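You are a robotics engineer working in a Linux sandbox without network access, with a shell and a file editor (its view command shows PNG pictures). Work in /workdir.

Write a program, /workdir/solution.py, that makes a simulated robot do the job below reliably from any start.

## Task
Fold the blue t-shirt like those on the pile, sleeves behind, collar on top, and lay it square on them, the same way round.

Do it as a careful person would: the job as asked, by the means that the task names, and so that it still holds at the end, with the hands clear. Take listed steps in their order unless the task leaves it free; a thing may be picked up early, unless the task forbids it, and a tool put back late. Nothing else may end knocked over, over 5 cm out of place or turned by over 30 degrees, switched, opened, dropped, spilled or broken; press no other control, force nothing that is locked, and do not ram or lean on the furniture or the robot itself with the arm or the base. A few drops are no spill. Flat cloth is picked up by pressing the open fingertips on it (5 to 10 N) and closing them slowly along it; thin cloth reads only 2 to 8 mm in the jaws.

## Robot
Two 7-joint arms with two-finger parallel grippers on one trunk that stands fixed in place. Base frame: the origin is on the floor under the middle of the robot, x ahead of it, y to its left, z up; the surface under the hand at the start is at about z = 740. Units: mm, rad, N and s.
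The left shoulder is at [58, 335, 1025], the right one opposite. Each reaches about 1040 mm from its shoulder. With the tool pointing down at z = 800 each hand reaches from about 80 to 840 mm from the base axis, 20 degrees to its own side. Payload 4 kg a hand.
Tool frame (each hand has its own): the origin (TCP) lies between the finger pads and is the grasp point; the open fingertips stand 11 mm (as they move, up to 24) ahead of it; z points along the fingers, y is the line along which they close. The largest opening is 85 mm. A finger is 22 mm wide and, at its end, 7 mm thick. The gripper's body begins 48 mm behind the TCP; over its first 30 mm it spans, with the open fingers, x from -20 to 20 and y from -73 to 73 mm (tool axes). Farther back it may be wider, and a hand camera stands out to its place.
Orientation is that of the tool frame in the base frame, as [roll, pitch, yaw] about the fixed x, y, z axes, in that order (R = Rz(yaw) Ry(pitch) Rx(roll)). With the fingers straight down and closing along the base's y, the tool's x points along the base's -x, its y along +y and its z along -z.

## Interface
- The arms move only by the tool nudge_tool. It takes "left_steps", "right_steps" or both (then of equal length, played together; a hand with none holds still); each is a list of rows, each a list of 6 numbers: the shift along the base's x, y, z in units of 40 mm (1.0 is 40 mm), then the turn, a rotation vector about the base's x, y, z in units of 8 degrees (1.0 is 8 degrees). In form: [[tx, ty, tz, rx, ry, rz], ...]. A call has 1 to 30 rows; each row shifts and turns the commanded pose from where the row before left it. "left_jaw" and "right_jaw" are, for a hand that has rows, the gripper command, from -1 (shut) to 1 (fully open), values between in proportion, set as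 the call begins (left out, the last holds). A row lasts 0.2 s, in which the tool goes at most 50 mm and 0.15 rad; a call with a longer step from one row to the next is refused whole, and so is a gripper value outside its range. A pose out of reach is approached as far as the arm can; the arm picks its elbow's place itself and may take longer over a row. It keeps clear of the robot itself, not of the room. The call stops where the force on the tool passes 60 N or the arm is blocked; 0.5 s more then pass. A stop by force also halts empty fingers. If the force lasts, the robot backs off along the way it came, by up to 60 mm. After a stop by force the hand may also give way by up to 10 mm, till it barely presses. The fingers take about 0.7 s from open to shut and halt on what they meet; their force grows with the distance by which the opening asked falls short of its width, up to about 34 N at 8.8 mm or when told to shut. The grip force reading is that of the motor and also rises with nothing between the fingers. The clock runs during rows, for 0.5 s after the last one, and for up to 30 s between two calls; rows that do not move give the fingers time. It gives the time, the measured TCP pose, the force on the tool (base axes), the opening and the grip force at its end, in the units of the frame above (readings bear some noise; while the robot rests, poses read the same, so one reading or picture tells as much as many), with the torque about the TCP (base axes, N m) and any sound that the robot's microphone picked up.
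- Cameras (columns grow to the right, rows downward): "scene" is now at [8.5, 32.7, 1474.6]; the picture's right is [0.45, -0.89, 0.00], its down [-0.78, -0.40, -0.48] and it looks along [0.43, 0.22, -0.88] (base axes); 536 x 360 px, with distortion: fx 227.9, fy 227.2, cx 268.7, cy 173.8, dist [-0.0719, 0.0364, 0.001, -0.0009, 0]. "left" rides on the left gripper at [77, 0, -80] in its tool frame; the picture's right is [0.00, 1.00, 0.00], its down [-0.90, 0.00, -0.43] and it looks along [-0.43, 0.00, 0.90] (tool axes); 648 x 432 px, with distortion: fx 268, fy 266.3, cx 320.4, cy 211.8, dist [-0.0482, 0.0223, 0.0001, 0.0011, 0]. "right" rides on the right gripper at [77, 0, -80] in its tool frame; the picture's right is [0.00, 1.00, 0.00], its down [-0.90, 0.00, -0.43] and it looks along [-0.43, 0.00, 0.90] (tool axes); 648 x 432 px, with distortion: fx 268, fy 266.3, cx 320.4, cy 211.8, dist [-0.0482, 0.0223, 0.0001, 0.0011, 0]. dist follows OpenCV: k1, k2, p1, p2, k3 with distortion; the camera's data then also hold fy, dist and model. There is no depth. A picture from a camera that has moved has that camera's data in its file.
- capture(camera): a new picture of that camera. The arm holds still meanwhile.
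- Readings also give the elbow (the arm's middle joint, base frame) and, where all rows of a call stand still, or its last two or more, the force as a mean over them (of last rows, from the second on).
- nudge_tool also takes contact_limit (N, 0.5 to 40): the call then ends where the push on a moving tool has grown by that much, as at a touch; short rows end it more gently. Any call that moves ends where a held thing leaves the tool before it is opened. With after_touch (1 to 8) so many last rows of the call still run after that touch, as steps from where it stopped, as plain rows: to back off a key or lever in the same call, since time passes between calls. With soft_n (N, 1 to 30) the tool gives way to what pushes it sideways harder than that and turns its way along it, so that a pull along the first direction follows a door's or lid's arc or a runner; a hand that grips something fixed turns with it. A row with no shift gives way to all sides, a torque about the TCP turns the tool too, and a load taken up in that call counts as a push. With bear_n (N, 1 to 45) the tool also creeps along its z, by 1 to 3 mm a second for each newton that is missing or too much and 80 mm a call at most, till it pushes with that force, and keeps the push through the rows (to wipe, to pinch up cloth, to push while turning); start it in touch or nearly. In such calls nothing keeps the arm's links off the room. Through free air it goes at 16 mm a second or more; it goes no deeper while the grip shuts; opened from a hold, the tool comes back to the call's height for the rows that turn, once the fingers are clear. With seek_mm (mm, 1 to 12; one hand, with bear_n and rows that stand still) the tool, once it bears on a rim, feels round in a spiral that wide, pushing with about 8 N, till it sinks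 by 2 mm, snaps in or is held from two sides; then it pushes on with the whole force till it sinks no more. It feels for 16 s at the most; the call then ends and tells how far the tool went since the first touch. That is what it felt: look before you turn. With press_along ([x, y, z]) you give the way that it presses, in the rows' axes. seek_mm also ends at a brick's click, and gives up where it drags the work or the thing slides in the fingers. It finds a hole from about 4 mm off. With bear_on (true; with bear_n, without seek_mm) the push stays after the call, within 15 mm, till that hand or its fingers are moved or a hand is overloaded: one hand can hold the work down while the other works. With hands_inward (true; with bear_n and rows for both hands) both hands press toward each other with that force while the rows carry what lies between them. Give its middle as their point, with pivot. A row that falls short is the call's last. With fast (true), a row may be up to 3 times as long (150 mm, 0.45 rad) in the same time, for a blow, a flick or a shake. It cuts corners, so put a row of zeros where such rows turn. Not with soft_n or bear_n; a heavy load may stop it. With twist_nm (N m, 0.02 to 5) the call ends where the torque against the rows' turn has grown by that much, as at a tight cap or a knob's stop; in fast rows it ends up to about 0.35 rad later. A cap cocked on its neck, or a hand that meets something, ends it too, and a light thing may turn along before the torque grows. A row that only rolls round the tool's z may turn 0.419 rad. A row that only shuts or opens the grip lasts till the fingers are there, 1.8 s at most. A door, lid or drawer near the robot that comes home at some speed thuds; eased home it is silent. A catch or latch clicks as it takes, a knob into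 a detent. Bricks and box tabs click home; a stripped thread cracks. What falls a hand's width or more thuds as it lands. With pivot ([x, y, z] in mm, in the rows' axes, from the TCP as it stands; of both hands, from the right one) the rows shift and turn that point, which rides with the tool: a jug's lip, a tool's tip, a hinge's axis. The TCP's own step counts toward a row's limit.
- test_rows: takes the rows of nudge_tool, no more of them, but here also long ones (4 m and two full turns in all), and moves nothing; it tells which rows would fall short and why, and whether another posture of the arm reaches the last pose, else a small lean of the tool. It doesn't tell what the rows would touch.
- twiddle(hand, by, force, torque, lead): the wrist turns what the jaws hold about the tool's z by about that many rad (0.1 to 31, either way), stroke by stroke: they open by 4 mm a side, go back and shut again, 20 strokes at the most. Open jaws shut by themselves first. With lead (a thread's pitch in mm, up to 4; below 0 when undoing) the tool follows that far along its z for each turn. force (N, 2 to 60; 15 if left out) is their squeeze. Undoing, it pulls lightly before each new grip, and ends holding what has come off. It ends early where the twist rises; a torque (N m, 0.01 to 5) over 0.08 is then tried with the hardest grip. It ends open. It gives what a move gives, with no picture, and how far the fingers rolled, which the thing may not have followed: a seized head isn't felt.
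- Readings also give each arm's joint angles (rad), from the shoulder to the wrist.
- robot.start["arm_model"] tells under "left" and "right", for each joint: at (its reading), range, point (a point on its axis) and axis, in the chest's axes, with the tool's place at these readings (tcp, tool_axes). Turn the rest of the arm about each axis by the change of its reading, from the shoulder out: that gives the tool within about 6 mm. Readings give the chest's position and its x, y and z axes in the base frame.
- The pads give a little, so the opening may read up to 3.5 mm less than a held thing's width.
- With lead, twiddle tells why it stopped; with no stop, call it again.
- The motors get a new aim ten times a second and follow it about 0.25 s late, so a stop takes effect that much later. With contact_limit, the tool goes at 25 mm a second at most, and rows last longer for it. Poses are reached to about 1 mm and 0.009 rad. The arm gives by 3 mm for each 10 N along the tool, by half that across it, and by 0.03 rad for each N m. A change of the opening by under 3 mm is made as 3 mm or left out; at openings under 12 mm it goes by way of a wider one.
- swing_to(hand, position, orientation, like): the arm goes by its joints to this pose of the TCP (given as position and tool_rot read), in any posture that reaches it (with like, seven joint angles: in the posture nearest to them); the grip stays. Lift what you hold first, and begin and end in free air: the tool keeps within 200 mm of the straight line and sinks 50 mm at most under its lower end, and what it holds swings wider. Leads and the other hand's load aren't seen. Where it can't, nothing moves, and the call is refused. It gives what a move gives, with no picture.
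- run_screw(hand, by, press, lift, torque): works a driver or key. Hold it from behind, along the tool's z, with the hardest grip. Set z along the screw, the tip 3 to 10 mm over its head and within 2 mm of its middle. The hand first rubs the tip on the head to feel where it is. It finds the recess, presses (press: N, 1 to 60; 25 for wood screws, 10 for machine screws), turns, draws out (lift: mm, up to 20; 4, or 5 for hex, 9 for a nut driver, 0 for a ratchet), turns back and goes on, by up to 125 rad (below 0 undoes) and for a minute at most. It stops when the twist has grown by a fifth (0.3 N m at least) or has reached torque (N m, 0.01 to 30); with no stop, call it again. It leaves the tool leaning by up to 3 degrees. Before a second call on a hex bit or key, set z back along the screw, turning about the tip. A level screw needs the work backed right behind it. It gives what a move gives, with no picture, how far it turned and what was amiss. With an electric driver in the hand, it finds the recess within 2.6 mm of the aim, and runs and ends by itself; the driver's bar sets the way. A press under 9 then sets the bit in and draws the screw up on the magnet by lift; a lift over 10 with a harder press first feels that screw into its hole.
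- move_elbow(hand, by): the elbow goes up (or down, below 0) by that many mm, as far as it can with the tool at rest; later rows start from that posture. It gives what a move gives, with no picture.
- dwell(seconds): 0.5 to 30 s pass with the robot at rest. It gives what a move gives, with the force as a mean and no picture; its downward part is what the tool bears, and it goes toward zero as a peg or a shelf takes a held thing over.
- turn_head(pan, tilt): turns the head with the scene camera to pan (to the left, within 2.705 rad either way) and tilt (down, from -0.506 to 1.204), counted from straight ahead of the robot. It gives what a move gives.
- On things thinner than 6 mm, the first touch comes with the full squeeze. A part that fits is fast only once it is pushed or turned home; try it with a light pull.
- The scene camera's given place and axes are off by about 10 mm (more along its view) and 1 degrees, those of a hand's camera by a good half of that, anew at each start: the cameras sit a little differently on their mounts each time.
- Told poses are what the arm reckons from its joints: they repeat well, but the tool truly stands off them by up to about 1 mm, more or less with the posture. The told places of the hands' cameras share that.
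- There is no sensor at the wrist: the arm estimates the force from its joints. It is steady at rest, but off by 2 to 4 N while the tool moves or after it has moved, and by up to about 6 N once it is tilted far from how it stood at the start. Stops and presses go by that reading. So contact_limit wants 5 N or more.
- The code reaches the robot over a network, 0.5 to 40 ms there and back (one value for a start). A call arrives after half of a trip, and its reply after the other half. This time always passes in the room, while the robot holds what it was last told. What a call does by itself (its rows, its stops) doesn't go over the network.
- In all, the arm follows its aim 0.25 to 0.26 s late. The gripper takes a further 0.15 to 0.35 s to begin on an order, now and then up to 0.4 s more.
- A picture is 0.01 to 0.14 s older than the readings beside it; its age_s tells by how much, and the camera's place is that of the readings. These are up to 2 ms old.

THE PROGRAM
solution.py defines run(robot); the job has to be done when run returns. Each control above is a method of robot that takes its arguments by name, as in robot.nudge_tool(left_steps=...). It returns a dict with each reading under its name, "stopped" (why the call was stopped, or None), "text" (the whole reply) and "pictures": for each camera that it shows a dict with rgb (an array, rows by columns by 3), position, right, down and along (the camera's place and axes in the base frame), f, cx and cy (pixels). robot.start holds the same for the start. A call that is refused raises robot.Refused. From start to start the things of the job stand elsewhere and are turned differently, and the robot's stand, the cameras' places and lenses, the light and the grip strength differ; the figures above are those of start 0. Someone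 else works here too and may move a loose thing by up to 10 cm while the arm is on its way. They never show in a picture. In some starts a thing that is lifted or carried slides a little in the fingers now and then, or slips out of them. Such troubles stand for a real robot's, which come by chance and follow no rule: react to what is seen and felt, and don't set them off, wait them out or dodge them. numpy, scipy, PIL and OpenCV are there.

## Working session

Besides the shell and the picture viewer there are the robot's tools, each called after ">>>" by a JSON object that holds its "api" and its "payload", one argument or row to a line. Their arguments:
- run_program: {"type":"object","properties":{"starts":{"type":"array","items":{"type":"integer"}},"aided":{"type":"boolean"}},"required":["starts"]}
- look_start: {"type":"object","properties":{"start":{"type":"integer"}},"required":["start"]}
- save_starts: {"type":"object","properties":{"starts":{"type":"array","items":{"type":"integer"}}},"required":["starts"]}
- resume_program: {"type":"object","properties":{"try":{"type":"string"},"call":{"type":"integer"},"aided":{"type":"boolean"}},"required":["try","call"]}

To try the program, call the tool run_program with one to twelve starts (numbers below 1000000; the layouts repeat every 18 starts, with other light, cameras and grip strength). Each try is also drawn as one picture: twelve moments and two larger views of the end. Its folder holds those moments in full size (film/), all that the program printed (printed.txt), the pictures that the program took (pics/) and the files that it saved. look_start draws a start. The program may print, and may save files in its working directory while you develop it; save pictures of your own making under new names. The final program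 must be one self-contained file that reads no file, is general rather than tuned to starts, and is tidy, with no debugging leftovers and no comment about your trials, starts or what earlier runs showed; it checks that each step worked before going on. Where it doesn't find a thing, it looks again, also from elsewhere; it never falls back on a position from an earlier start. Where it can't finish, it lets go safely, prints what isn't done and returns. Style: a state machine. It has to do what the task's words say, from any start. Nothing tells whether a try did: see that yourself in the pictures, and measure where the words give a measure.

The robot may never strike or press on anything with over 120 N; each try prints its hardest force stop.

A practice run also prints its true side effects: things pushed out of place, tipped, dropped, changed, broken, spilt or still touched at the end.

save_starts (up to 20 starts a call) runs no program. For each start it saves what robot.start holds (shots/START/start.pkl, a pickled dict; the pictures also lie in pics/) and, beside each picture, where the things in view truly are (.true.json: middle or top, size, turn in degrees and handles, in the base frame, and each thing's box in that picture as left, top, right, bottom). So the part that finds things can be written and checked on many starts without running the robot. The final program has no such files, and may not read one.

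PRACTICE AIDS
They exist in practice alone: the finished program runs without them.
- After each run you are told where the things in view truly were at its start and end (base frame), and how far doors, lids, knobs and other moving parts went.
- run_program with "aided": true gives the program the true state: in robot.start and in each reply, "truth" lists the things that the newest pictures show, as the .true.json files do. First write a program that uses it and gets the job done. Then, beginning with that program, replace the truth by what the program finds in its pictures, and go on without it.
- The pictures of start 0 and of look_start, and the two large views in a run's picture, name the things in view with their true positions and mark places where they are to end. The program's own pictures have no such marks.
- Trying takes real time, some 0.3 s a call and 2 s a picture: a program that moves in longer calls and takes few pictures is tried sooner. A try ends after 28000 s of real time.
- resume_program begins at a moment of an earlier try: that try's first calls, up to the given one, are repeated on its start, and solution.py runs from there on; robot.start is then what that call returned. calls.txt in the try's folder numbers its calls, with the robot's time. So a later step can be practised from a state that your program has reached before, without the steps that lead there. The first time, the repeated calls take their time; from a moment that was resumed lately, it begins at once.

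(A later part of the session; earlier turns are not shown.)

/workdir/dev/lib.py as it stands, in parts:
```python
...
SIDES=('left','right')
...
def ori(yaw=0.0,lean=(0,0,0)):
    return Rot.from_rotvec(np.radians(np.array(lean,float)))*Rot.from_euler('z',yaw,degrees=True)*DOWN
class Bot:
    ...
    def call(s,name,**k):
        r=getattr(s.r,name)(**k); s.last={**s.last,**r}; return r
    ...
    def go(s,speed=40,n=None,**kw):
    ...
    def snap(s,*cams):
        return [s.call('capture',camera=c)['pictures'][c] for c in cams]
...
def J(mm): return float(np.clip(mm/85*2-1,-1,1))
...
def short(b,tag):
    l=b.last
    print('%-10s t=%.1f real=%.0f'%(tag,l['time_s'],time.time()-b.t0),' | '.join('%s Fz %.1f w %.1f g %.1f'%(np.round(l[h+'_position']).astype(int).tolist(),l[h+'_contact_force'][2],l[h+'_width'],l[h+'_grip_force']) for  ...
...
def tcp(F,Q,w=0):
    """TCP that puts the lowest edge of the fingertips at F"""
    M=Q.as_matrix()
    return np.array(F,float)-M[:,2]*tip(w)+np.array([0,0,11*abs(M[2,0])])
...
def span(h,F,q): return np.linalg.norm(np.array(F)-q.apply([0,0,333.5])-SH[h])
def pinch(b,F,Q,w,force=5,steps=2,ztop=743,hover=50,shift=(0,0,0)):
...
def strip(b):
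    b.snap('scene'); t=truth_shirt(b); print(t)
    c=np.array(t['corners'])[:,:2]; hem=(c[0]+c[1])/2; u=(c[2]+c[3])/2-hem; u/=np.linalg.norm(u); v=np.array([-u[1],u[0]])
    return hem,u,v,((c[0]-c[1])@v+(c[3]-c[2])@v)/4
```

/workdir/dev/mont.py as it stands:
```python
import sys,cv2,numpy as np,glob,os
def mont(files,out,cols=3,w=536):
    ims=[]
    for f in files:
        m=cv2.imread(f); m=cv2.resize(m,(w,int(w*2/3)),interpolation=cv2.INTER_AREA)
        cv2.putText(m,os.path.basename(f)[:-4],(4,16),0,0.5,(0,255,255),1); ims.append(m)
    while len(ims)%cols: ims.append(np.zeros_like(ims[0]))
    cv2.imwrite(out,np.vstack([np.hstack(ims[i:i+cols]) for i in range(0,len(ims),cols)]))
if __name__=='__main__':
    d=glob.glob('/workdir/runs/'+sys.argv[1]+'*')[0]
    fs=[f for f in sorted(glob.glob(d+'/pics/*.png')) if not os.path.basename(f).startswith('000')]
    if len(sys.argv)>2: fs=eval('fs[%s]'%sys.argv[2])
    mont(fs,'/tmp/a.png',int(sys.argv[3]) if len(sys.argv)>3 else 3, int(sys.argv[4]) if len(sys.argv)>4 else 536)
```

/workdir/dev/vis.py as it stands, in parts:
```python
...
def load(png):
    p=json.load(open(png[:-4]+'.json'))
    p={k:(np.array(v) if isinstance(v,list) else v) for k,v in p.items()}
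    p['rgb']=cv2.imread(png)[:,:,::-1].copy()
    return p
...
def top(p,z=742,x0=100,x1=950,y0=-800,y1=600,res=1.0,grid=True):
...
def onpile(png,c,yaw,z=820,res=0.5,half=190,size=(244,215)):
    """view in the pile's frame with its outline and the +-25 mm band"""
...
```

```bash
cd /workdir; cat runs/008_start2/printed.txt; cat runs/008_start2/calls.txt | cut -c1-150; ls runs/008_start2/film runs/008_start2/pics | grep png
```

```text
above      t=5.8 real=7 [319, 16, 812] Fz -0.4 w 50.3 g 0.1 | [733, 64, 816] Fz -0.3 w 50.3 g 0.0 
near       t=6.8 real=16 [320, 17, 764] Fz 0.2 w 50.3 g 0.1 | [733, 63, 766] Fz 1.0 w 50.3 g 0.1 
bear       t=7.8 real=32 [321, 18, 763] Fz 5.6 w 50.3 g 0.8 | [733, 64, 766] Fz 4.8 w 50.3 g 0.8 
close      t=9.6 real=57 [320, 29, 766] Fz 12.6 w 22.8 g 1.6 | [733, 77, 768] Fz 6.5 w 21.1 g 1.3 
shut       t=11.2 real=81 [319, 40, 766] Fz 10.6 w 4.1 g 42.6 | [731, 89, 768] Fz 6.5 w 3.7 g 42.7 
   !! ['right hand out of reach, approached as far as the arm can: row 5 (row 5: joint 4 at its end (1 is at the shoulder); short by 10.0 mm and 0.035 rad)']
lifted     t=13.3 real=107 [306, 110, 868] Fz 0.2 w 4.1 g 43.4 | [721, 152, 860] Fz -0.1 w 3.7 g 42.9 
laid       t=17.0 real=146 [325, -50, 770] Fz -1.4 w 3.7 g 43.1 | [741, -2, 774] Fz 0.1 w 3.1 g 42.7 
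open       t=18.4 real=158 [324, -50, 772] Fz 0.0 w 34.7 g 0.0 | [742, -2, 774] Fz -0.3 w 35.4 g 0.1 
away       t=20.4 real=164 [325, -51, 923] Fz 0.4 w 34.7 g 0.1 | [741, -5, 926] Fz -2.8 w 35.4 g 0.0 
{'name': 'blue t-shirt', 'centre': [550.0, 103.0, 744.0], 'corners': [[274.0, 220.0, 742.0], [311.0, -57.0, 745.0], [775.0, 11.0, 757.0], [645.0, 360.0, 742.0]], 'top_z': 764.0, 'own_corners': [[274.0, 220.0, 742.0], [305.0, 10.0, 742.0], [682.0, 59.0, 741.0], [645.0, 360.0, 742.0]], 'lies_open': 0.79, 'neck': [773.0, 100.0, 742.0]}
above      t=27.0 real=171 [719, 202, 816] Fz 2.1 w 49.6 g 0.1 | [306, 148, 814] Fz 0.9 w 50.3 g 0.0 
near       t=28.1 real=176 [718, 201, 766] Fz 3.0 w 49.6 g 0.2 | [306, 148, 764] Fz 3.6 w 50.3 g 0.8 
bear       t=29.0 real=184 [718, 201, 766] Fz 4.4 w 50.0 g 0.1 | [306, 148, 764] Fz 4.2 w 50.3 g 0.1 
close      t=30.6 real=196 [720, 188, 768] Fz 7.7 w 22.4 g 0.4 | [308, 137, 766] Fz 7.3 w 21.1 g 1.9 
shut       t=32.2 real=215 [721, 176, 769] Fz 7.3 w 5.1 g 11.7 | [309, 125, 766] Fz 6.7 w 4.1 g 15.8 
lifted     t=35.3 real=245 [742, 18, 931] Fz 2.0 w 5.1 g 11.2 | [325, -37, 928] Fz -1.0 w 4.1 g 15.7 
laid       t=39.3 real=281 [718, 208, 773] Fz 3.0 w 4.8 g 10.5 | [301, 156, 772] Fz 2.3 w 4.1 g 15.2 
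open       t=40.6 real=292 [718, 208, 774] Fz 4.9 w 34.7 g 0.0 | [301, 156, 772] Fz 2.9 w 34.7 g 0.1 
away       t=44.0 real=305 [717, 212, 925] Fz 3.1 w 34.7 g 0.0 | [301, 157, 924] Fz -0.6 w 35.4 g 0.1 
{'name': 'blue t-shirt', 'centre': [553.0, 88.0, 746.0], 'corners': [[288.0, 161.0, 757.0], [310.0, -48.0, 747.0], [773.0, 23.0, 758.0], [743.0, 214.0, 747.0]], 'top_z': 763.0, 'own_corners': [[296.0, 94.0, 742.0], [303.0, 17.0, 742.0], [681.0, 67.0, 741.0], [686.0, 55.0, 746.0]], 'lies_open': 0.55, 'neck': [769.0, 112.0, 742.0]}
above      t=52.9 real=316 [524, 180, 817] Fz 1.6 w 50.0 g 0.2 | [548, 0, 818] Fz 0.4 w 50.3 g 0.1 
near       t=54.0 real=321 [525, 180, 768] Fz 1.2 w 50.0 g 0.1 | [549, 0, 770] Fz 0.6 w 50.3 g 0.1 
bear       t=54.9 real=330 [525, 179, 766] Fz 2.4 w 50.0 g 0.2 | [549, 1, 767] Fz 2.8 w 50.3 g 0.7 
close      t=60.6 real=387 [525, 179, 767] Fz 5.3 w 24.8 g 0.0 | [550, 1, 769] Fz 4.9 w 24.5 g 0.1 
shut       t=66.6 real=440 [525, 179, 768] Fz 4.5 w 6.5 g 9.1 | [550, 1, 769] Fz 5.1 w 6.8 g 30.8 
up         t=70.0 real=469 [523, 184, 1092] Fz 1.2 w 6.1 g 7.3 | [549, -3, 1092] Fz -1.2 w 6.8 g 30.3 
over       t=74.7 real=506 [622, -307, 1091] Fz 1.2 w 6.1 g 7.8 | [598, -496, 1095] Fz -0.8 w 6.8 g 30.6 
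laid       t=79.4 real=550 [378, -273, 841] Fz 2.0 w 5.4 g 6.2 | [350, -461, 842] Fz -0.4 w 6.5 g 29.5 
open       t=80.8 real=567 [378, -273, 840] Fz 1.8 w 34.7 g 0.0 | [350, -461, 842] Fz -0.2 w 35.7 g 0.1 
away       t=83.7 real=577 [374, -215, 1026] Fz 0.6 w 34.7 g 0.1 | [332, -518, 1028] Fz -1.9 w 35.7 g 0.1 
{'name': 'blue t-shirt', 'centre': [468.0, -380.0, 815.0], 'corners': [[347.0, -474.0, 828.0], [546.0, -517.0, 812.0], [580.0, -265.0, 807.0], [374.0, -270.0, 828.0]], 'top_z': 840.0, 'own_corners': [[586.0, -316.0, 808.0], [560.0, -485.0, 807.0], [506.0, -404.0, 807.0], [528.0, -380.0, 819.0]], 'lies_open': 0.31, 'neck': [583.0, -404.0, 804.0]}
1 1.4 s turn_head
2 3.3 s nudge_tool
3 5.8 s nudge_tool
4 6.8 s nudge_tool
5 7.8 s nudge_tool
6 9.6 s nudge_tool
7 11.2 s nudge_tool
8 11.2 s capture
9 13.3 s nudge_tool
10 13.3 s capture
11 17.0 s nudge_tool
12 17.1 s capture
13 18.4 s nudge_tool
14 20.4 s nudge_tool
15 20.4 s capture
16 23.7 s nudge_tool
17 27.0 s nudge_tool
18 28.1 s nudge_tool
19 29.0 s nudge_tool
20 30.6 s nudge_tool
21 32.2 s nudge_tool
22 32.2 s capture
23 35.3 s nudge_tool
24 35.4 s capture
25 39.3 s nudge_tool
26 39.3 s capture
27 40.6 s nudge_tool
28 44.0 s nudge_tool
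29 47.4 s nudge_tool
30 47.5 s capture
31 51.8 s nudge_tool
32 52.9 s nudge_tool
33 54.0 s nudge_tool
34 54.9 s nudge_tool
35 60.6 s nudge_tool
36 66.6 s nudge_tool
37 66.6 s capture
38 66.7 s capture
39 70.0 s nudge_tool
40 70.1 s capture
41 70.1 s capture
42 70.2 s capture
43 74.7 s nudge_tool
44 74.8 s capture
45 74.8 s capture
46 79.4 s nudge_tool
47 79.4 s capture
48 79.5 s capture
49 79.5 s capture
50 80.8 s nudge_tool
51 83.7 s nudge_tool
52 87.6 s nudge_tool
53 87.6 s capture
54 87.6 s capture
00_0s.png
01_11s.png
02_17s.png
03_27s.png
04_39s.png
05_47s.png
06_53s.png
07_61s.png
08_70s.png
09_80s.png
10_88s.png
11_88s.png
000_left.png
000_right.png
000_scene.png
010_left.png
012_left.png
015_left.png
018_scene.png
027_right.png
029_right.png
032_right.png
037_scene.png
047_left.png
048_right.png
050_left.png
051_right.png
052_scene.png
054_left.png
055_scene.png
057_left.png
058_right.png
059_scene.png
064_right.png
065_scene.png
```

View /workdir/runs/008_start2/film.png

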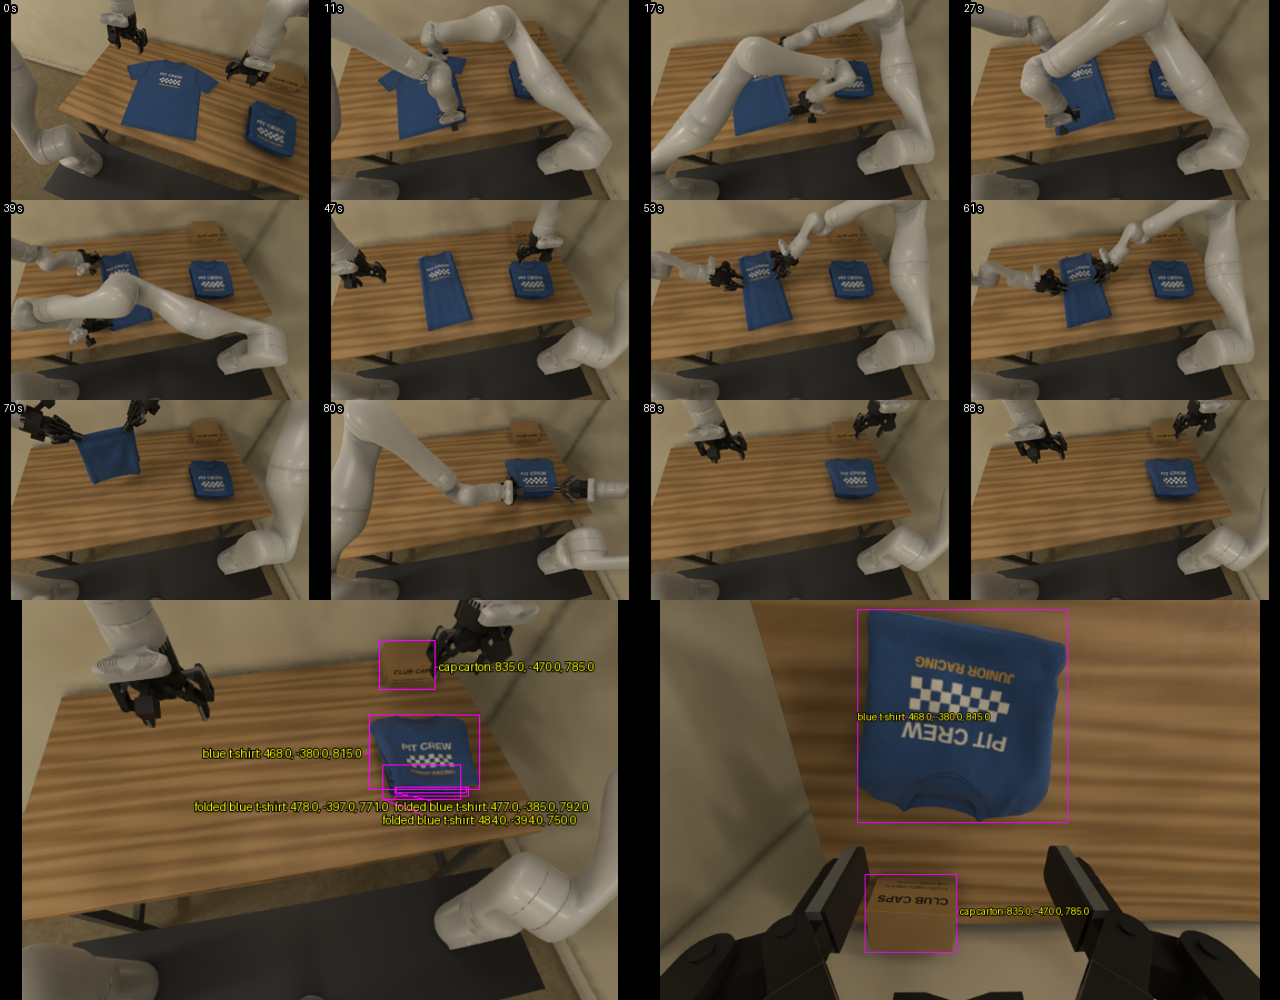

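```bash
cd /workdir/dev; python3 -c "
from mont import *
d='/workdir/runs/008_start2/pics/'
mont([d+x+'.png' for x in ['037_scene','050_left','051_right','052_scene','054_left','055_scene','057_left','058_right','064_right']],'/tmp/a.png',3,600)
"
```

```text
(no output)
```

View /tmp/a.png

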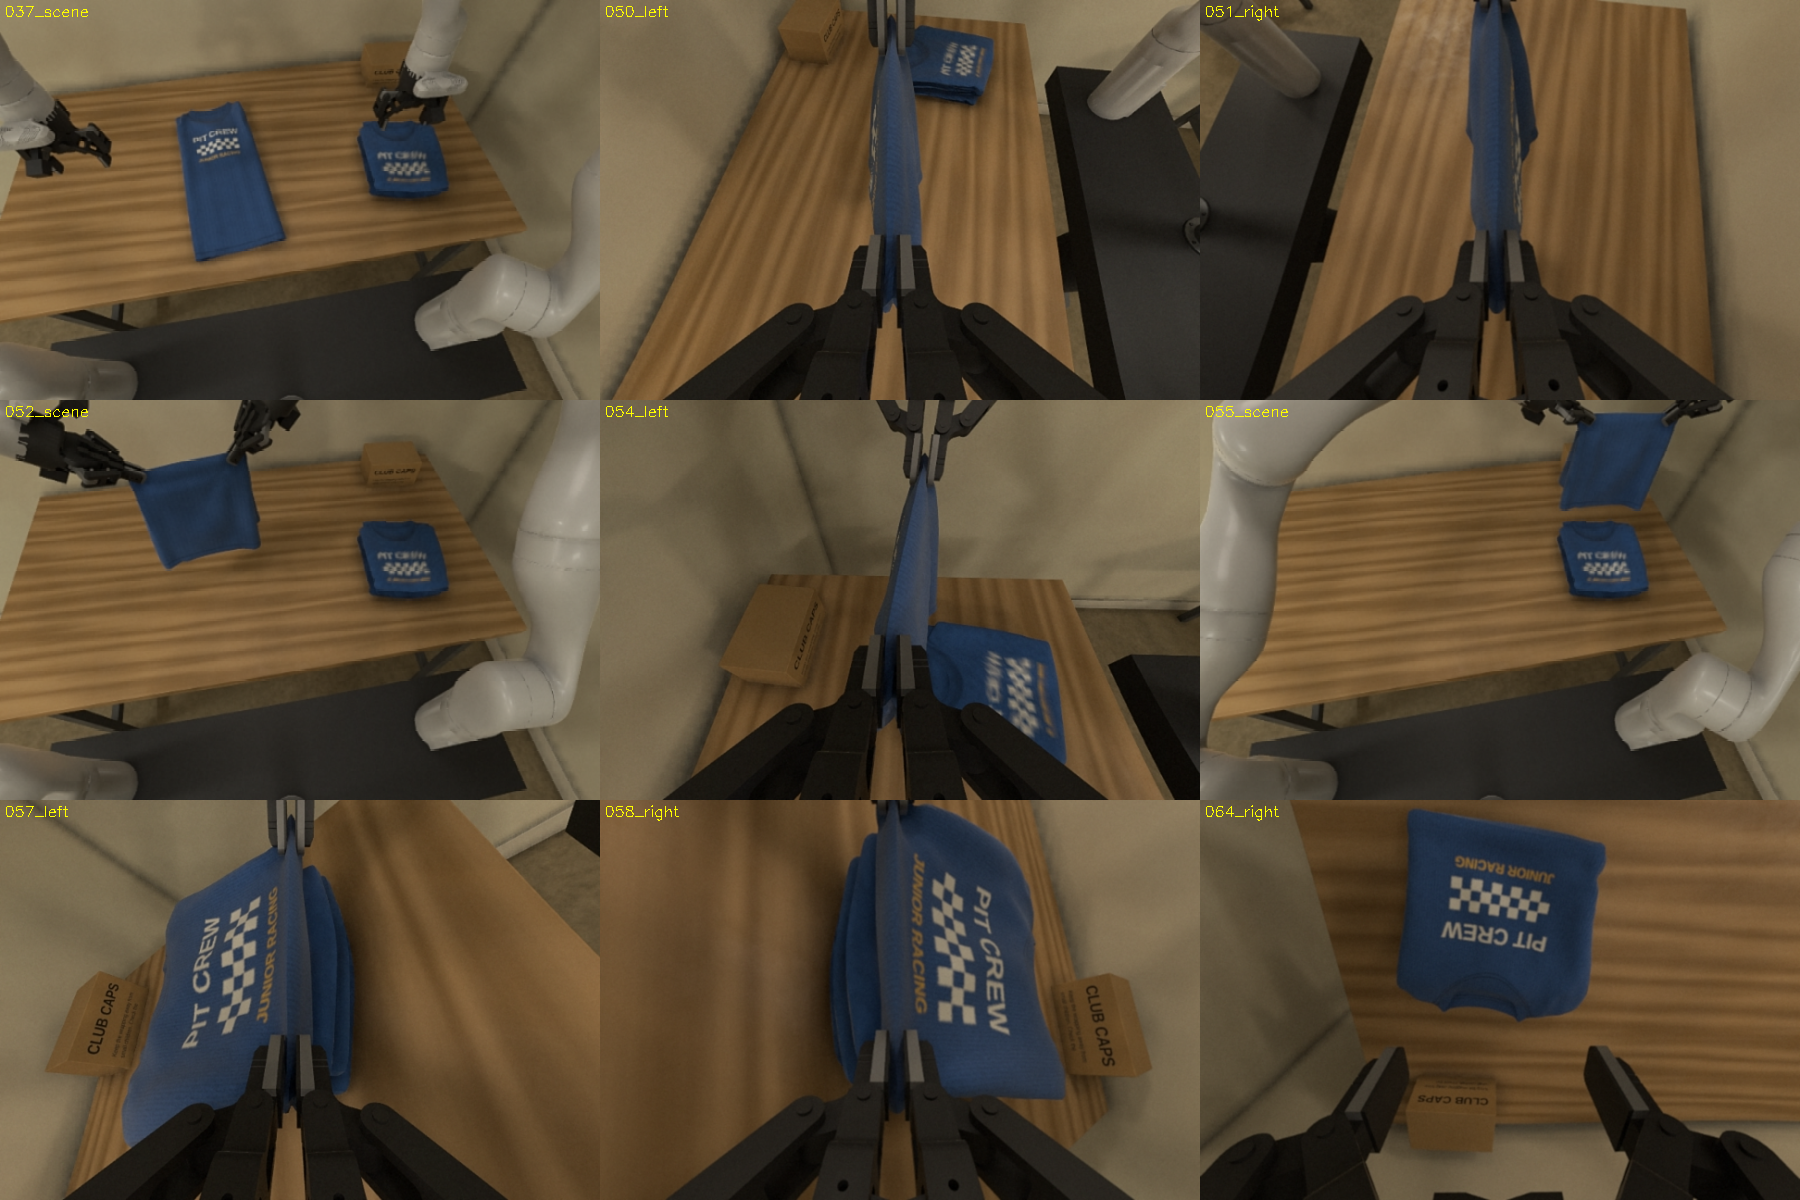

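```bash
cd /workdir; cat > dev/e7.py <<'EOF'
def tr(b,tag):
    b.snap('scene')
    t=[x for x in b.last['truth'] if x['name']=='blue t-shirt']
    if t:
        t=t[0]; c=np.array(t['own_corners']); k=np.array(t['corners'])
        print('  TRUTH',tag,'hemgap %.0f tipgap %.0f'%(np.linalg.norm(c[0]-c[1]),np.linalg.norm(c[2]-c[3])),'sides',np.round(np.linalg.norm(k-np.roll(k,-1,0),axis=1)),t)
def last_fold(b,hem,u,v,half,pile,w=50,inset=25,force=5,a_mid=240,leanL=50,leanR=40,end=-105,pull=2):
    yaw=np.degrees(np.arctan2(u[1],u[0]))
    S={'left':1,'right':-1}
    def pose(o,ang,a,c,z,tilt=0):
        R=Rot.from_euler('z',ang,degrees=True); out={}; T=Rot.from_euler('y',-tilt,degrees=True)
        for h in SIDES:
            F=np.r_[o,0]+R.apply([a,S[h]*c,z])
            if h=='right': q=R*T*ori(-90,(leanR,0,0))
            else:
                best=None
                for lean in range(leanL,90,5):
                    for tw in range(0,61,5):
                        q=Rot.from_euler('z',tw,degrees=True)*R*T*ori(90,(-lean,0,0))
                        k=(lean-leanL)**2+tw**2+max(0,span(h,F,q)-715)*1000
                        if best is None or k<best[0]: best=(k,q)
                q=best[1]
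            out[h]=(tcp(F,q),q)
        return out
    c=half-inset
    p=pose(hem,yaw,a_mid,c+60,900); b.go(**p,speed=48)
    Q={h:p[h][1] for h in SIDES}
    pinch(b,{h:hem+a_mid*u+S[h]*c*v for h in SIDES},Q,w,force,ztop=746)
    b.snap('left','right')
    def way(pts,speed): b.way({h:[p[h] for p in pts] for h in SIDES},speed=speed)
    pc=np.array(pile['centre'][:2]); pa=pile['yaw']+90; top=802
    c+=pull
    over=[pose(pc,pa,135,c,1070)]
    down=[pose(pc,pa,128,c,top+240),pose(pc,pa,75,c,top+188,0),pose(pc,pa,20,c,top+135,10),pose(pc,pa,end+20,c,top+35,25),pose(pc,pa,end,c,top+18,35)]
    away=[pose(pc,pa,end-20,c+25,top+50,35),pose(pc,pa,end-20,c+60,top+200,0)]
    way([pose(hem,yaw,a_mid,c,850),pose(hem,yaw,a_mid,c,940)],25); tr(b,'half up')
    way([pose(hem,yaw,a_mid,c,1070)],25); short(b,'up'); b.snap('left','right'); tr(b,'up')
    way(over,25); short(b,'over'); tr(b,'over')
    way(down[:2],20); tr(b,'touch')
    way(down[2:],20); short(b,'laid')
    b.snap('left','right'); tr(b,'laid')
    b.call('nudge_tool',**{h+'_steps':[[0,0,0.004,0,0,0]] for h in SIDES},**{h+'_jaw':J(35) for h in SIDES}); short(b,'open')
    way(away,35); short(b,'away')
    b.go(left=((450,150,1050),ori(0)),right=((pc[0]+10,pc[1],1050),ori(0)),speed=48,left_jaw=1,right_jaw=1); b.snap('right'); tr(b,'end')
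def run(robot):
    b=Bot(robot); print(list(robot.start)); b.call('dwell',seconds=0.5)
    hem,u,v,half=strip(b)
    pile=max([x for x in b.last['truth'] if x['name'].startswith('folded')],key=lambda x:x['centre'][2]); print(pile)
    last_fold(b,hem,u,v,half,pile,inset=55,a_mid=235)
EOF
cat dev/lib.py dev/e7.py > solution.py
```

```text
(no output)
```

>>> {"api": "resume_program", "payload": {
  "try": "008_start2",
  "call": 30,
  "aided": true
}}

```text
start 2: the program ran to its end; ended at 85 s after 29 calls; force stops 0; side effects: none; picture: runs/009_start2/film.png
truly, at the start (base frame, mm): blue t-shirt middle [545.0, 147.0, 742.0], its own corners (two of the hem, then the upper outer ends) [[266.0, 299.0, 742.0], [307.0, -63.0, 743.0], [702.0, -111.0, 742.0], [640.0, 434.0, 743.0]], the middle of its top edge [768.0, 172.0, 742.0], 100% lying open; folded blue t-shirt middle [477.0, -385.0, 792.0], turned -98.0 degrees; folded blue t-shirt middle [478.0, -397.0, 771.0], turned -97.0 degrees; folded blue t-shirt middle [484.0, -394.0, 750.0], turned -100.0 degrees
truly, at the end (base frame, mm): blue t-shirt middle [468.0, -385.0, 817.0], its own corners (two of the hem, then the upper outer ends) [[573.0, -333.0, 805.0], [544.0, -466.0, 809.0], [519.0, -416.0, 818.0], [531.0, -393.0, 827.0]], the middle of its top edge [585.0, -411.0, 804.0], 30% lying open; folded blue t-shirt middle [477.0, -385.0, 792.0], turned -98.0 degrees; folded blue t-shirt middle [478.0, -397.0, 771.0], turned -97.0 degrees; folded blue t-shirt middle [484.0, -394.0, 750.0], turned -100.0 degrees; cap carton middle [835.0, -470.0, 785.0], turned -94.0 degrees
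3.7 | [540, 26, 1095] Fz -2.8 w 6.1 g 15.9 
  TRUTH up hemgap 136 tipgap 31 sides [195.  99. 221.  98.] {'name': 'blue t-shirt', 'centre': [532.0, 87.0, 973.0], 'corners': [[470.0, 189.0, 869.0], [488.0, -5.0, 860.0], [580.0, -29.0, 889.0], [568.0, 191.0, 869.0]], 'top_z': 1095.0, 'own_corners': [[503.0, 153.0, 856.0], [525.0, 19.0, 849.0], [525.0, 63.0, 911.0], [542.0, 86.0, 898.0]], 'lies_open': 0.1, 'neck': [553.0, 74.0, 852.0]}
over       t=73.4 real=166 [617, -337, 1091] Fz 0.8 w 6.8 g 13.6 | [603, -467, 1095] Fz -1.4 w 4.8 g 42.7 
  TRUTH over hemgap 117 tipgap 28 sides [ 92. 213.  97. 183.] {'name': 'blue t-shirt', 'centre': [611.0, -410.0, 971.0], 'corners': [[550.0, -491.0, 858.0], [628.0, -529.0, 889.0], [671.0, -322.0, 866.0], [575.0, -310.0, 863.0]], 'top_z': 1093.0, 'own_corners': [[596.0, -355.0, 854.0], [587.0, -471.0, 848.0], [597.0, -431.0, 910.0], [619.0, -417.0, 899.0]], 'lies_open': 0.1, 'neck': [628.0, -428.0, 851.0]}
  TRUTH touch hemgap 132 tipgap 32 sides [109. 226.  83. 217.] {'name': 'blue t-shirt', 'centre': [555.0, -397.0, 895.0], 'corners': [[492.0, -484.0, 866.0], [579.0, -522.0, 812.0], [618.0, -300.0, 792.0], [553.0, -277.0, 839.0]], 'top_z': 1016.0, 'own_corners': [[571.0, -339.0, 804.0], [564.0, -471.0, 807.0], [536.0, -420.0, 832.0], [558.0, -399.0, 821.0]], 'lies_open': 0.12, 'neck': [600.0, -417.0, 779.0]}
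laid       t=78.6 real=217 [374, -304, 840] Fz 2.9 w 6.5 g 12.8 | [354, -432, 841] Fz -0.9 w 4.8 g 42.8 
  TRUTH laid hemgap 134 tipgap 28 sides [209. 241. 216. 198.] {'name': 'blue t-shirt', 'centre': [467.0, -384.0, 817.0], 'corners': [[350.0, -468.0, 823.0], [552.0, -519.0, 805.0], [591.0, -282.0, 824.0], [375.0, -272.0, 827.0]], 'top_z': 843.0, 'own_corners': [[573.0, -334.0, 806.0], [543.0, -465.0, 811.0], [517.0, -416.0, 819.0], [528.0, -392.0, 827.0]], 'lies_open': 0.29, 'neck': [585.0, -411.0, 804.0]}
open       t=80.1 real=233 [372, -303, 840] Fz 2.5 w 35.7 g 0.1 | [354, -432, 841] Fz -1.6 w 34.7 g 0.1 
away       t=82.2 real=241 [370, -243, 1027] Fz 0.8 w 35.7 g 0.0 | [336, -489, 1028] Fz -1.5 w 34.7 g 0.0 
  TRUTH end hemgap 136 tipgap 27 sides [216. 242. 221. 191.] {'name': 'blue t-shirt', 'centre': [468.0, -385.0, 817.0], 'corners': [[345.0, -463.0, 820.0], [553.0, -519.0, 801.0], [592.0, -281.0, 820.0], [371.0, -274.0, 821.0]], 'top_z': 842.0, 'own_corners': [[573.0, -333.0, 805.0], [544.0, -466.0, 809.0], [519.0, -416.0, 818.0], [531.0, -393.0, 827.0]], 'lies_open': 0.3, 'neck': [585.0, -411.0, 804.0]}
```

```bash
cd /workdir/dev; cat ../runs/009_start2/printed.txt | cut -c1-420; ls ../runs/009_start2/pics | grep png; python3 -c "
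from mont import *
import glob
fs=sorted(glob.glob('/workdir/runs/009_start2/pics/*.png'))
mont(fs[-12:],'/tmp/a.png',3,600)
"
```

```text
['stopped', 'text', 'time_s', 'left_position', 'left_tool_rot', 'left_contact_force', 'left_torque', 'left_width', 'left_grip_force', 'left_joint angles', 'left_elbow', 'right_position', 'right_tool_rot', 'right_contact_force', 'right_torque', 'right_width', 'right_grip_force', 'right_joint angles', 'right_elbow', 'chest position', 'chest axes', 'head pan, tilt', 'taken', 'truth', 'pictures', 'arm_model']
{'name': 'blue t-shirt', 'centre': [553.0, 88.0, 746.0], 'corners': [[288.0, 161.0, 757.0], [310.0, -48.0, 747.0], [773.0, 23.0, 758.0], [743.0, 214.0, 747.0]], 'top_z': 763.0, 'own_corners': [[296.0, 94.0, 742.0], [303.0, 17.0, 742.0], [681.0, 67.0, 741.0], [686.0, 55.0, 746.0]], 'lies_open': 0.55, 'neck': [769.0, 112.0, 742.0]}
{'name': 'folded blue t-shirt', 'centre': [477.0, -385.0, 792.0], 'size': [215.0, 244.0, 21.0], 'yaw': -98.0, 'tilt': 0, 'foot_top_z': [781.0, 802.0]}
above      t=54.0 real=5 [523, 148, 818] Fz 1.6 w 50.0 g 0.1 | [539, 29, 819] Fz -0.2 w 50.3 g 0.0 
near       t=55.2 real=8 [524, 150, 767] Fz 2.7 w 50.0 g 0.1 | [540, 30, 769] Fz 0.6 w 50.3 g 0.1 
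bear       t=56.1 real=14 [524, 149, 766] Fz 2.9 w 50.0 g 0.1 | [540, 30, 767] Fz 3.5 w 50.3 g 1.1 
close      t=58.2 real=28 [524, 149, 767] Fz 4.4 w 23.1 g 0.8 | [540, 30, 769] Fz 4.8 w 21.1 g 1.0 
shut       t=64.2 real=81 [524, 149, 768] Fz 4.7 w 6.8 g 15.5 | [539, 30, 769] Fz 4.4 w 6.5 g 16.7 
  TRUTH half up hemgap 87 tipgap 44 sides [197. 137. 220. 135.] {'name': 'blue t-shirt', 'centre': [530.0, 86.0, 843.0], 'corners': [[444.0, 184.0, 746.0], [451.0, -13.0, 747.0], [586.0, -30.0, 759.0], [579.0, 189.0, 742.0]], 'top_z': 964.0, 'own_corners': [[477.0, 129.0, 742.0], [484.0, 42.0, 742.0], [517.0, 56.0, 780.0], [544.0, 88.0, 766.0]], 'lies_open': 0.17, 'neck': [597.0, 81.0, 742.0]}
up         t=68.5 real=124 [523, 154, 1094] Fz -0.4 w 6.8 g 13.7 | [540, 26, 1095] Fz -2.8 w 6.1 g 15.9 
  TRUTH up hemgap 136 tipgap 31 sides [195.  99. 221.  98.] {'name': 'blue t-shirt', 'centre': [532.0, 87.0, 973.0], 'corners': [[470.0, 189.0, 869.0], [488.0, -5.0, 860.0], [580.0, -29.0, 889.0], [568.0, 191.0, 869.0]], 'top_z': 1095.0, 'own_corners': [[503.0, 153.0, 856.0], [525.0, 19.0, 849.0], [525.0, 63.0, 911.0], [542.0, 86.0, 898.0]], 'lies_open': 0.1, 'neck': [553.0, 74.0, 852.0]}
over       t=73.4 real=166 [617, -337, 1091] Fz 0.8 w 6.8 g 13.6 | [603, -467, 1095] Fz -1.4 w 4.8 g 42.7 
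  TRUTH over hemgap 117 tipgap 28 sides [ 92. 213.  97. 183.] {'name': 'blue t-shirt', 'centre': [611.0, -410.0, 971.0], 'corners': [[550.0, -491.0, 858.0], [628.0, -529.0, 889.0], [671.0, -322.0, 866.0], [575.0, -310.0, 863.0]], 'top_z': 1093.0, 'own_corners': [[596.0, -355.0, 854.0], [587.0, -471.0, 848.0], [597.0, -431.0, 910.0], [619.0, -417.0, 899.0]], 'lies_open': 0.1, 'neck': [628.0, -428.0, 851.0]}
  TRUTH touch hemgap 132 tipgap 32 sides [109. 226.  83. 217.] {'name': 'blue t-shirt', 'centre': [555.0, -397.0, 895.0], 'corners': [[492.0, -484.0, 866.0], [579.0, -522.0, 812.0], [618.0, -300.0, 792.0], [553.0, -277.0, 839.0]], 'top_z': 1016.0, 'own_corners': [[571.0, -339.0, 804.0], [564.0, -471.0, 807.0], [536.0, -420.0, 832.0], [558.0, -399.0, 821.0]], 'lies_open': 0.12, 'neck': [600.0, -417.0, 779.0]}
laid       t=78.6 real=217 [374, -304, 840] Fz 2.9 w 6.5 g 12.8 | [354, -432, 841] Fz -0.9 w 4.8 g 42.8 
  TRUTH laid hemgap 134 tipgap 28 sides [209. 241. 216. 198.] {'name': 'blue t-shirt', 'centre': [467.0, -384.0, 817.0], 'corners': [[350.0, -468.0, 823.0], [552.0, -519.0, 805.0], [591.0, -282.0, 824.0], [375.0, -272.0, 827.0]], 'top_z': 843.0, 'own_corners': [[573.0, -334.0, 806.0], [543.0, -465.0, 811.0], [517.0, -416.0, 819.0], [528.0, -392.0, 827.0]], 'lies_open': 0.29, 'neck': [585.0, -411.0, 804.0]}
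open       t=80.1 real=233 [372, -303, 840] Fz 2.5 w 35.7 g 0.1 | [354, -432, 841] Fz -1.6 w 34.7 g 0.1 
away       t=82.2 real=241 [370, -243, 1027] Fz 0.8 w 35.7 g 0.0 | [336, -489, 1028] Fz -1.5 w 34.7 g 0.0 
  TRUTH end hemgap 136 tipgap 27 sides [216. 242. 221. 191.] {'name': 'blue t-shirt', 'centre': [468.0, -385.0, 817.0], 'corners': [[345.0, -463.0, 820.0], [553.0, -519.0, 801.0], [592.0, -281.0, 820.0], [371.0, -274.0, 821.0]], 'top_z': 842.0, 'own_corners': [[573.0, -333.0, 805.0], [544.0, -466.0, 809.0], [519.0, -416.0, 818.0], [531.0, -393.0, 827.0]], 'lies_open': 0.3, 'neck': [585.0, -411.0, 804.0]}
039_scene.png
041_scene.png
050_left.png
051_right.png
053_scene.png
055_left.png
056_right.png
057_scene.png
059_scene.png
061_scene.png
063_left.png
064_right.png
065_scene.png
070_right.png
071_scene.png
```

View /tmp/a.png

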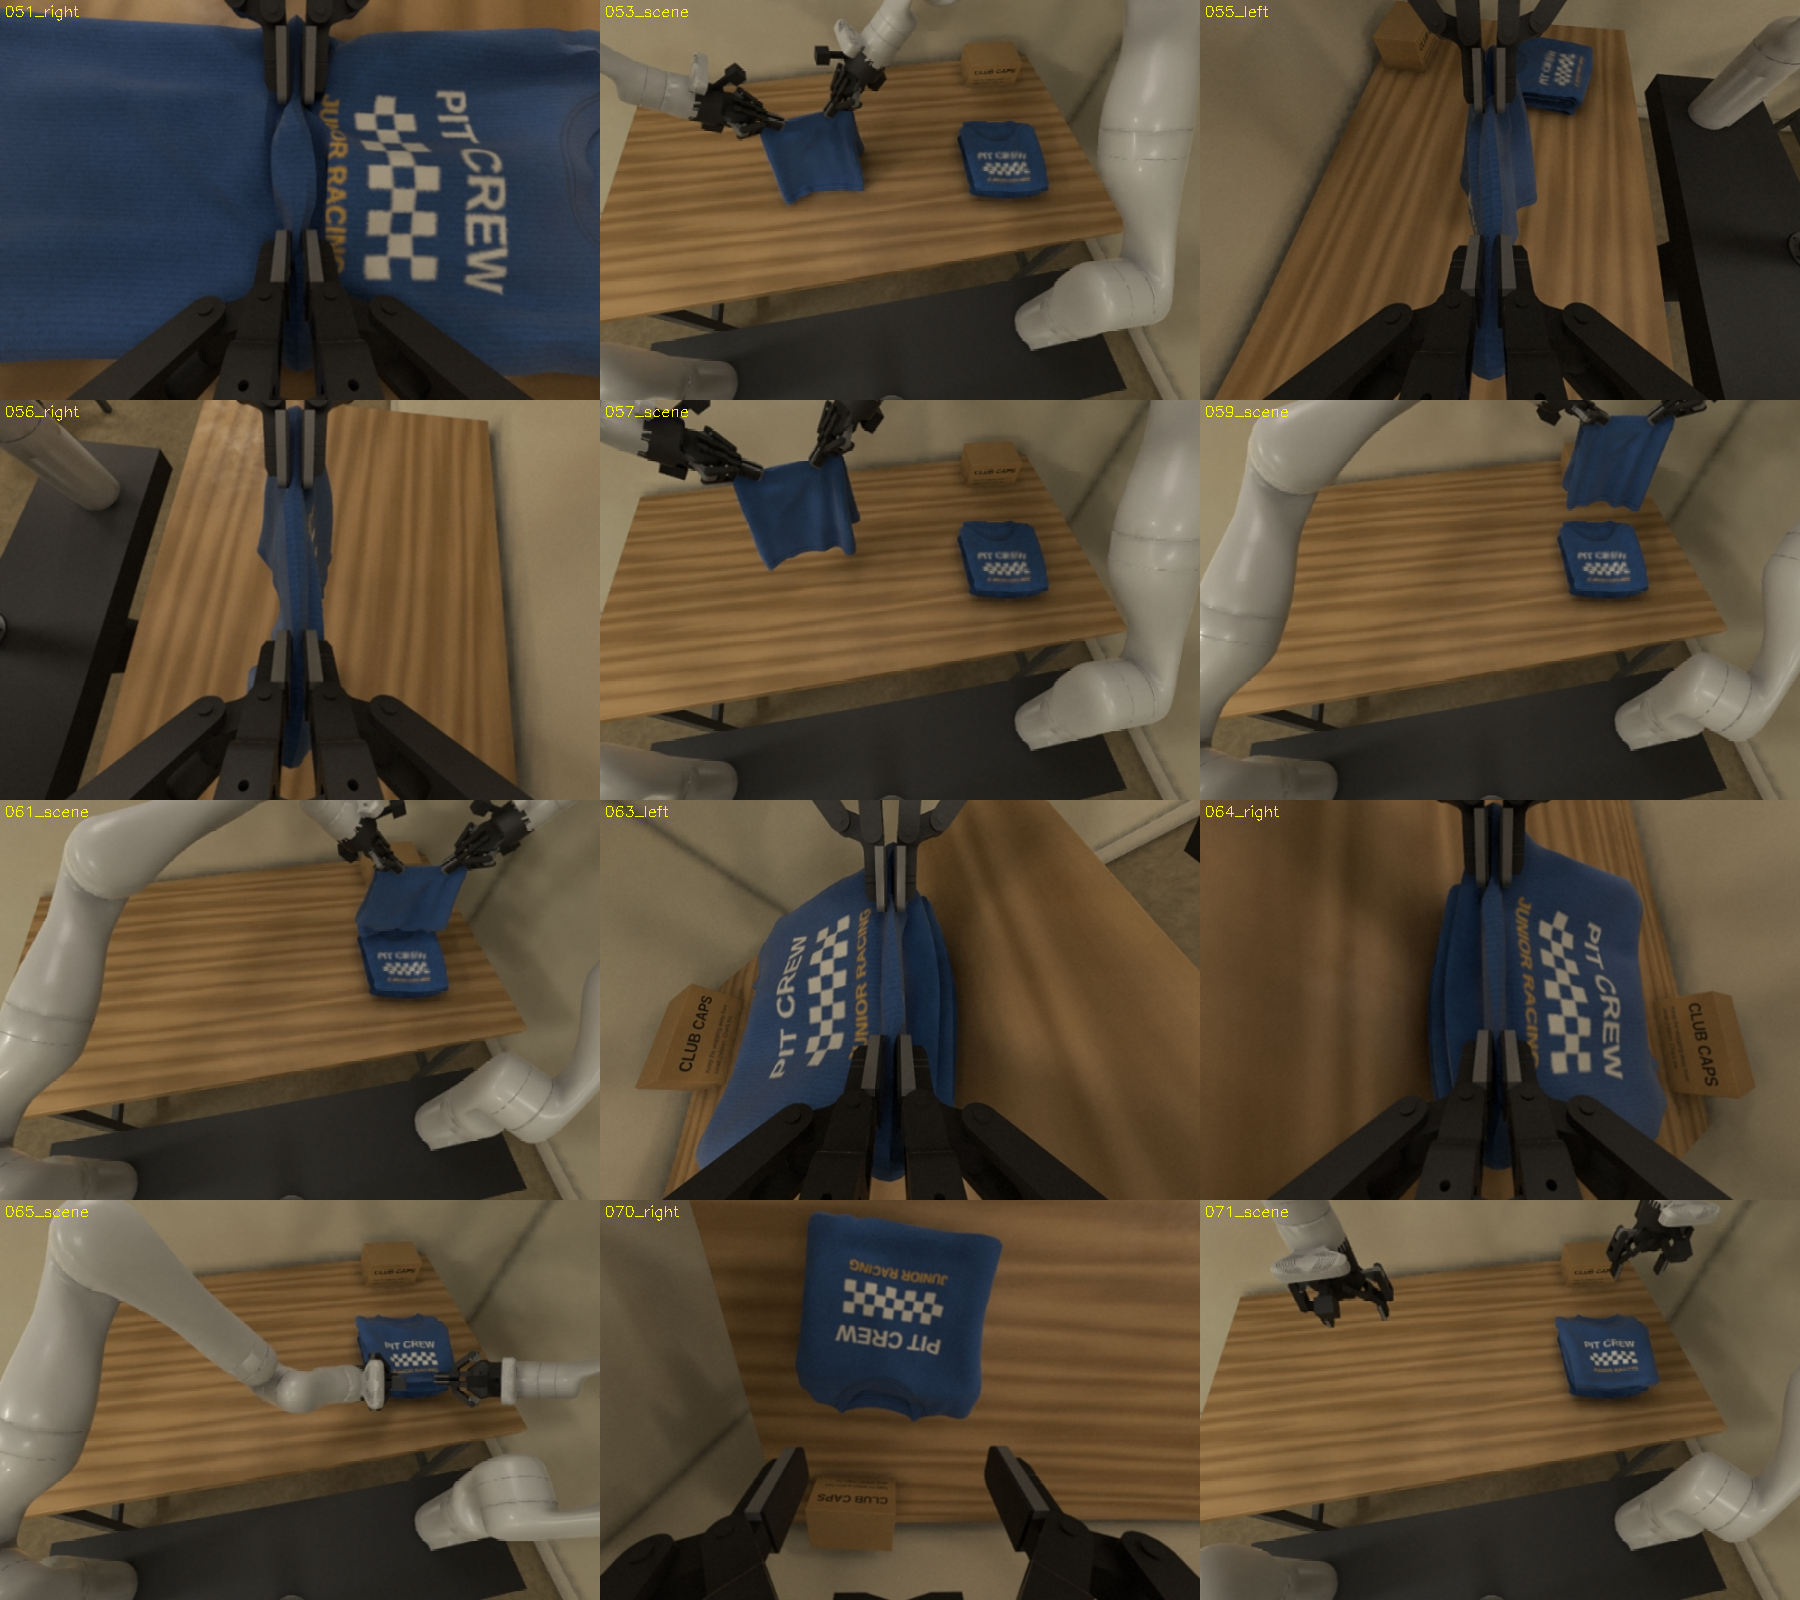

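```bash
cd /workdir/dev; python3 -c "
from vis import *
a=onpile('../runs/008_start2/pics/064_right.png',(477,-385),-98,z=820,res=0.6)
b=onpile('../runs/009_start2/pics/070_right.png',(477,-385),-98,z=820,res=0.6)
p=load('../runs/008_start2/pics/037_scene.png'); c=top(p,748,230,830,-100,260,res=0.95,grid=False)
c=cv2.resize(c,(int(c.shape[1]*a.shape[0]/c.shape[0]),a.shape[0]))
cv2.imwrite('/tmp/a.png',np.hstack([a,b,np.clip(c*1.6,0,255).astype(np.uint8)]))
"
```

```text
(no output)
```

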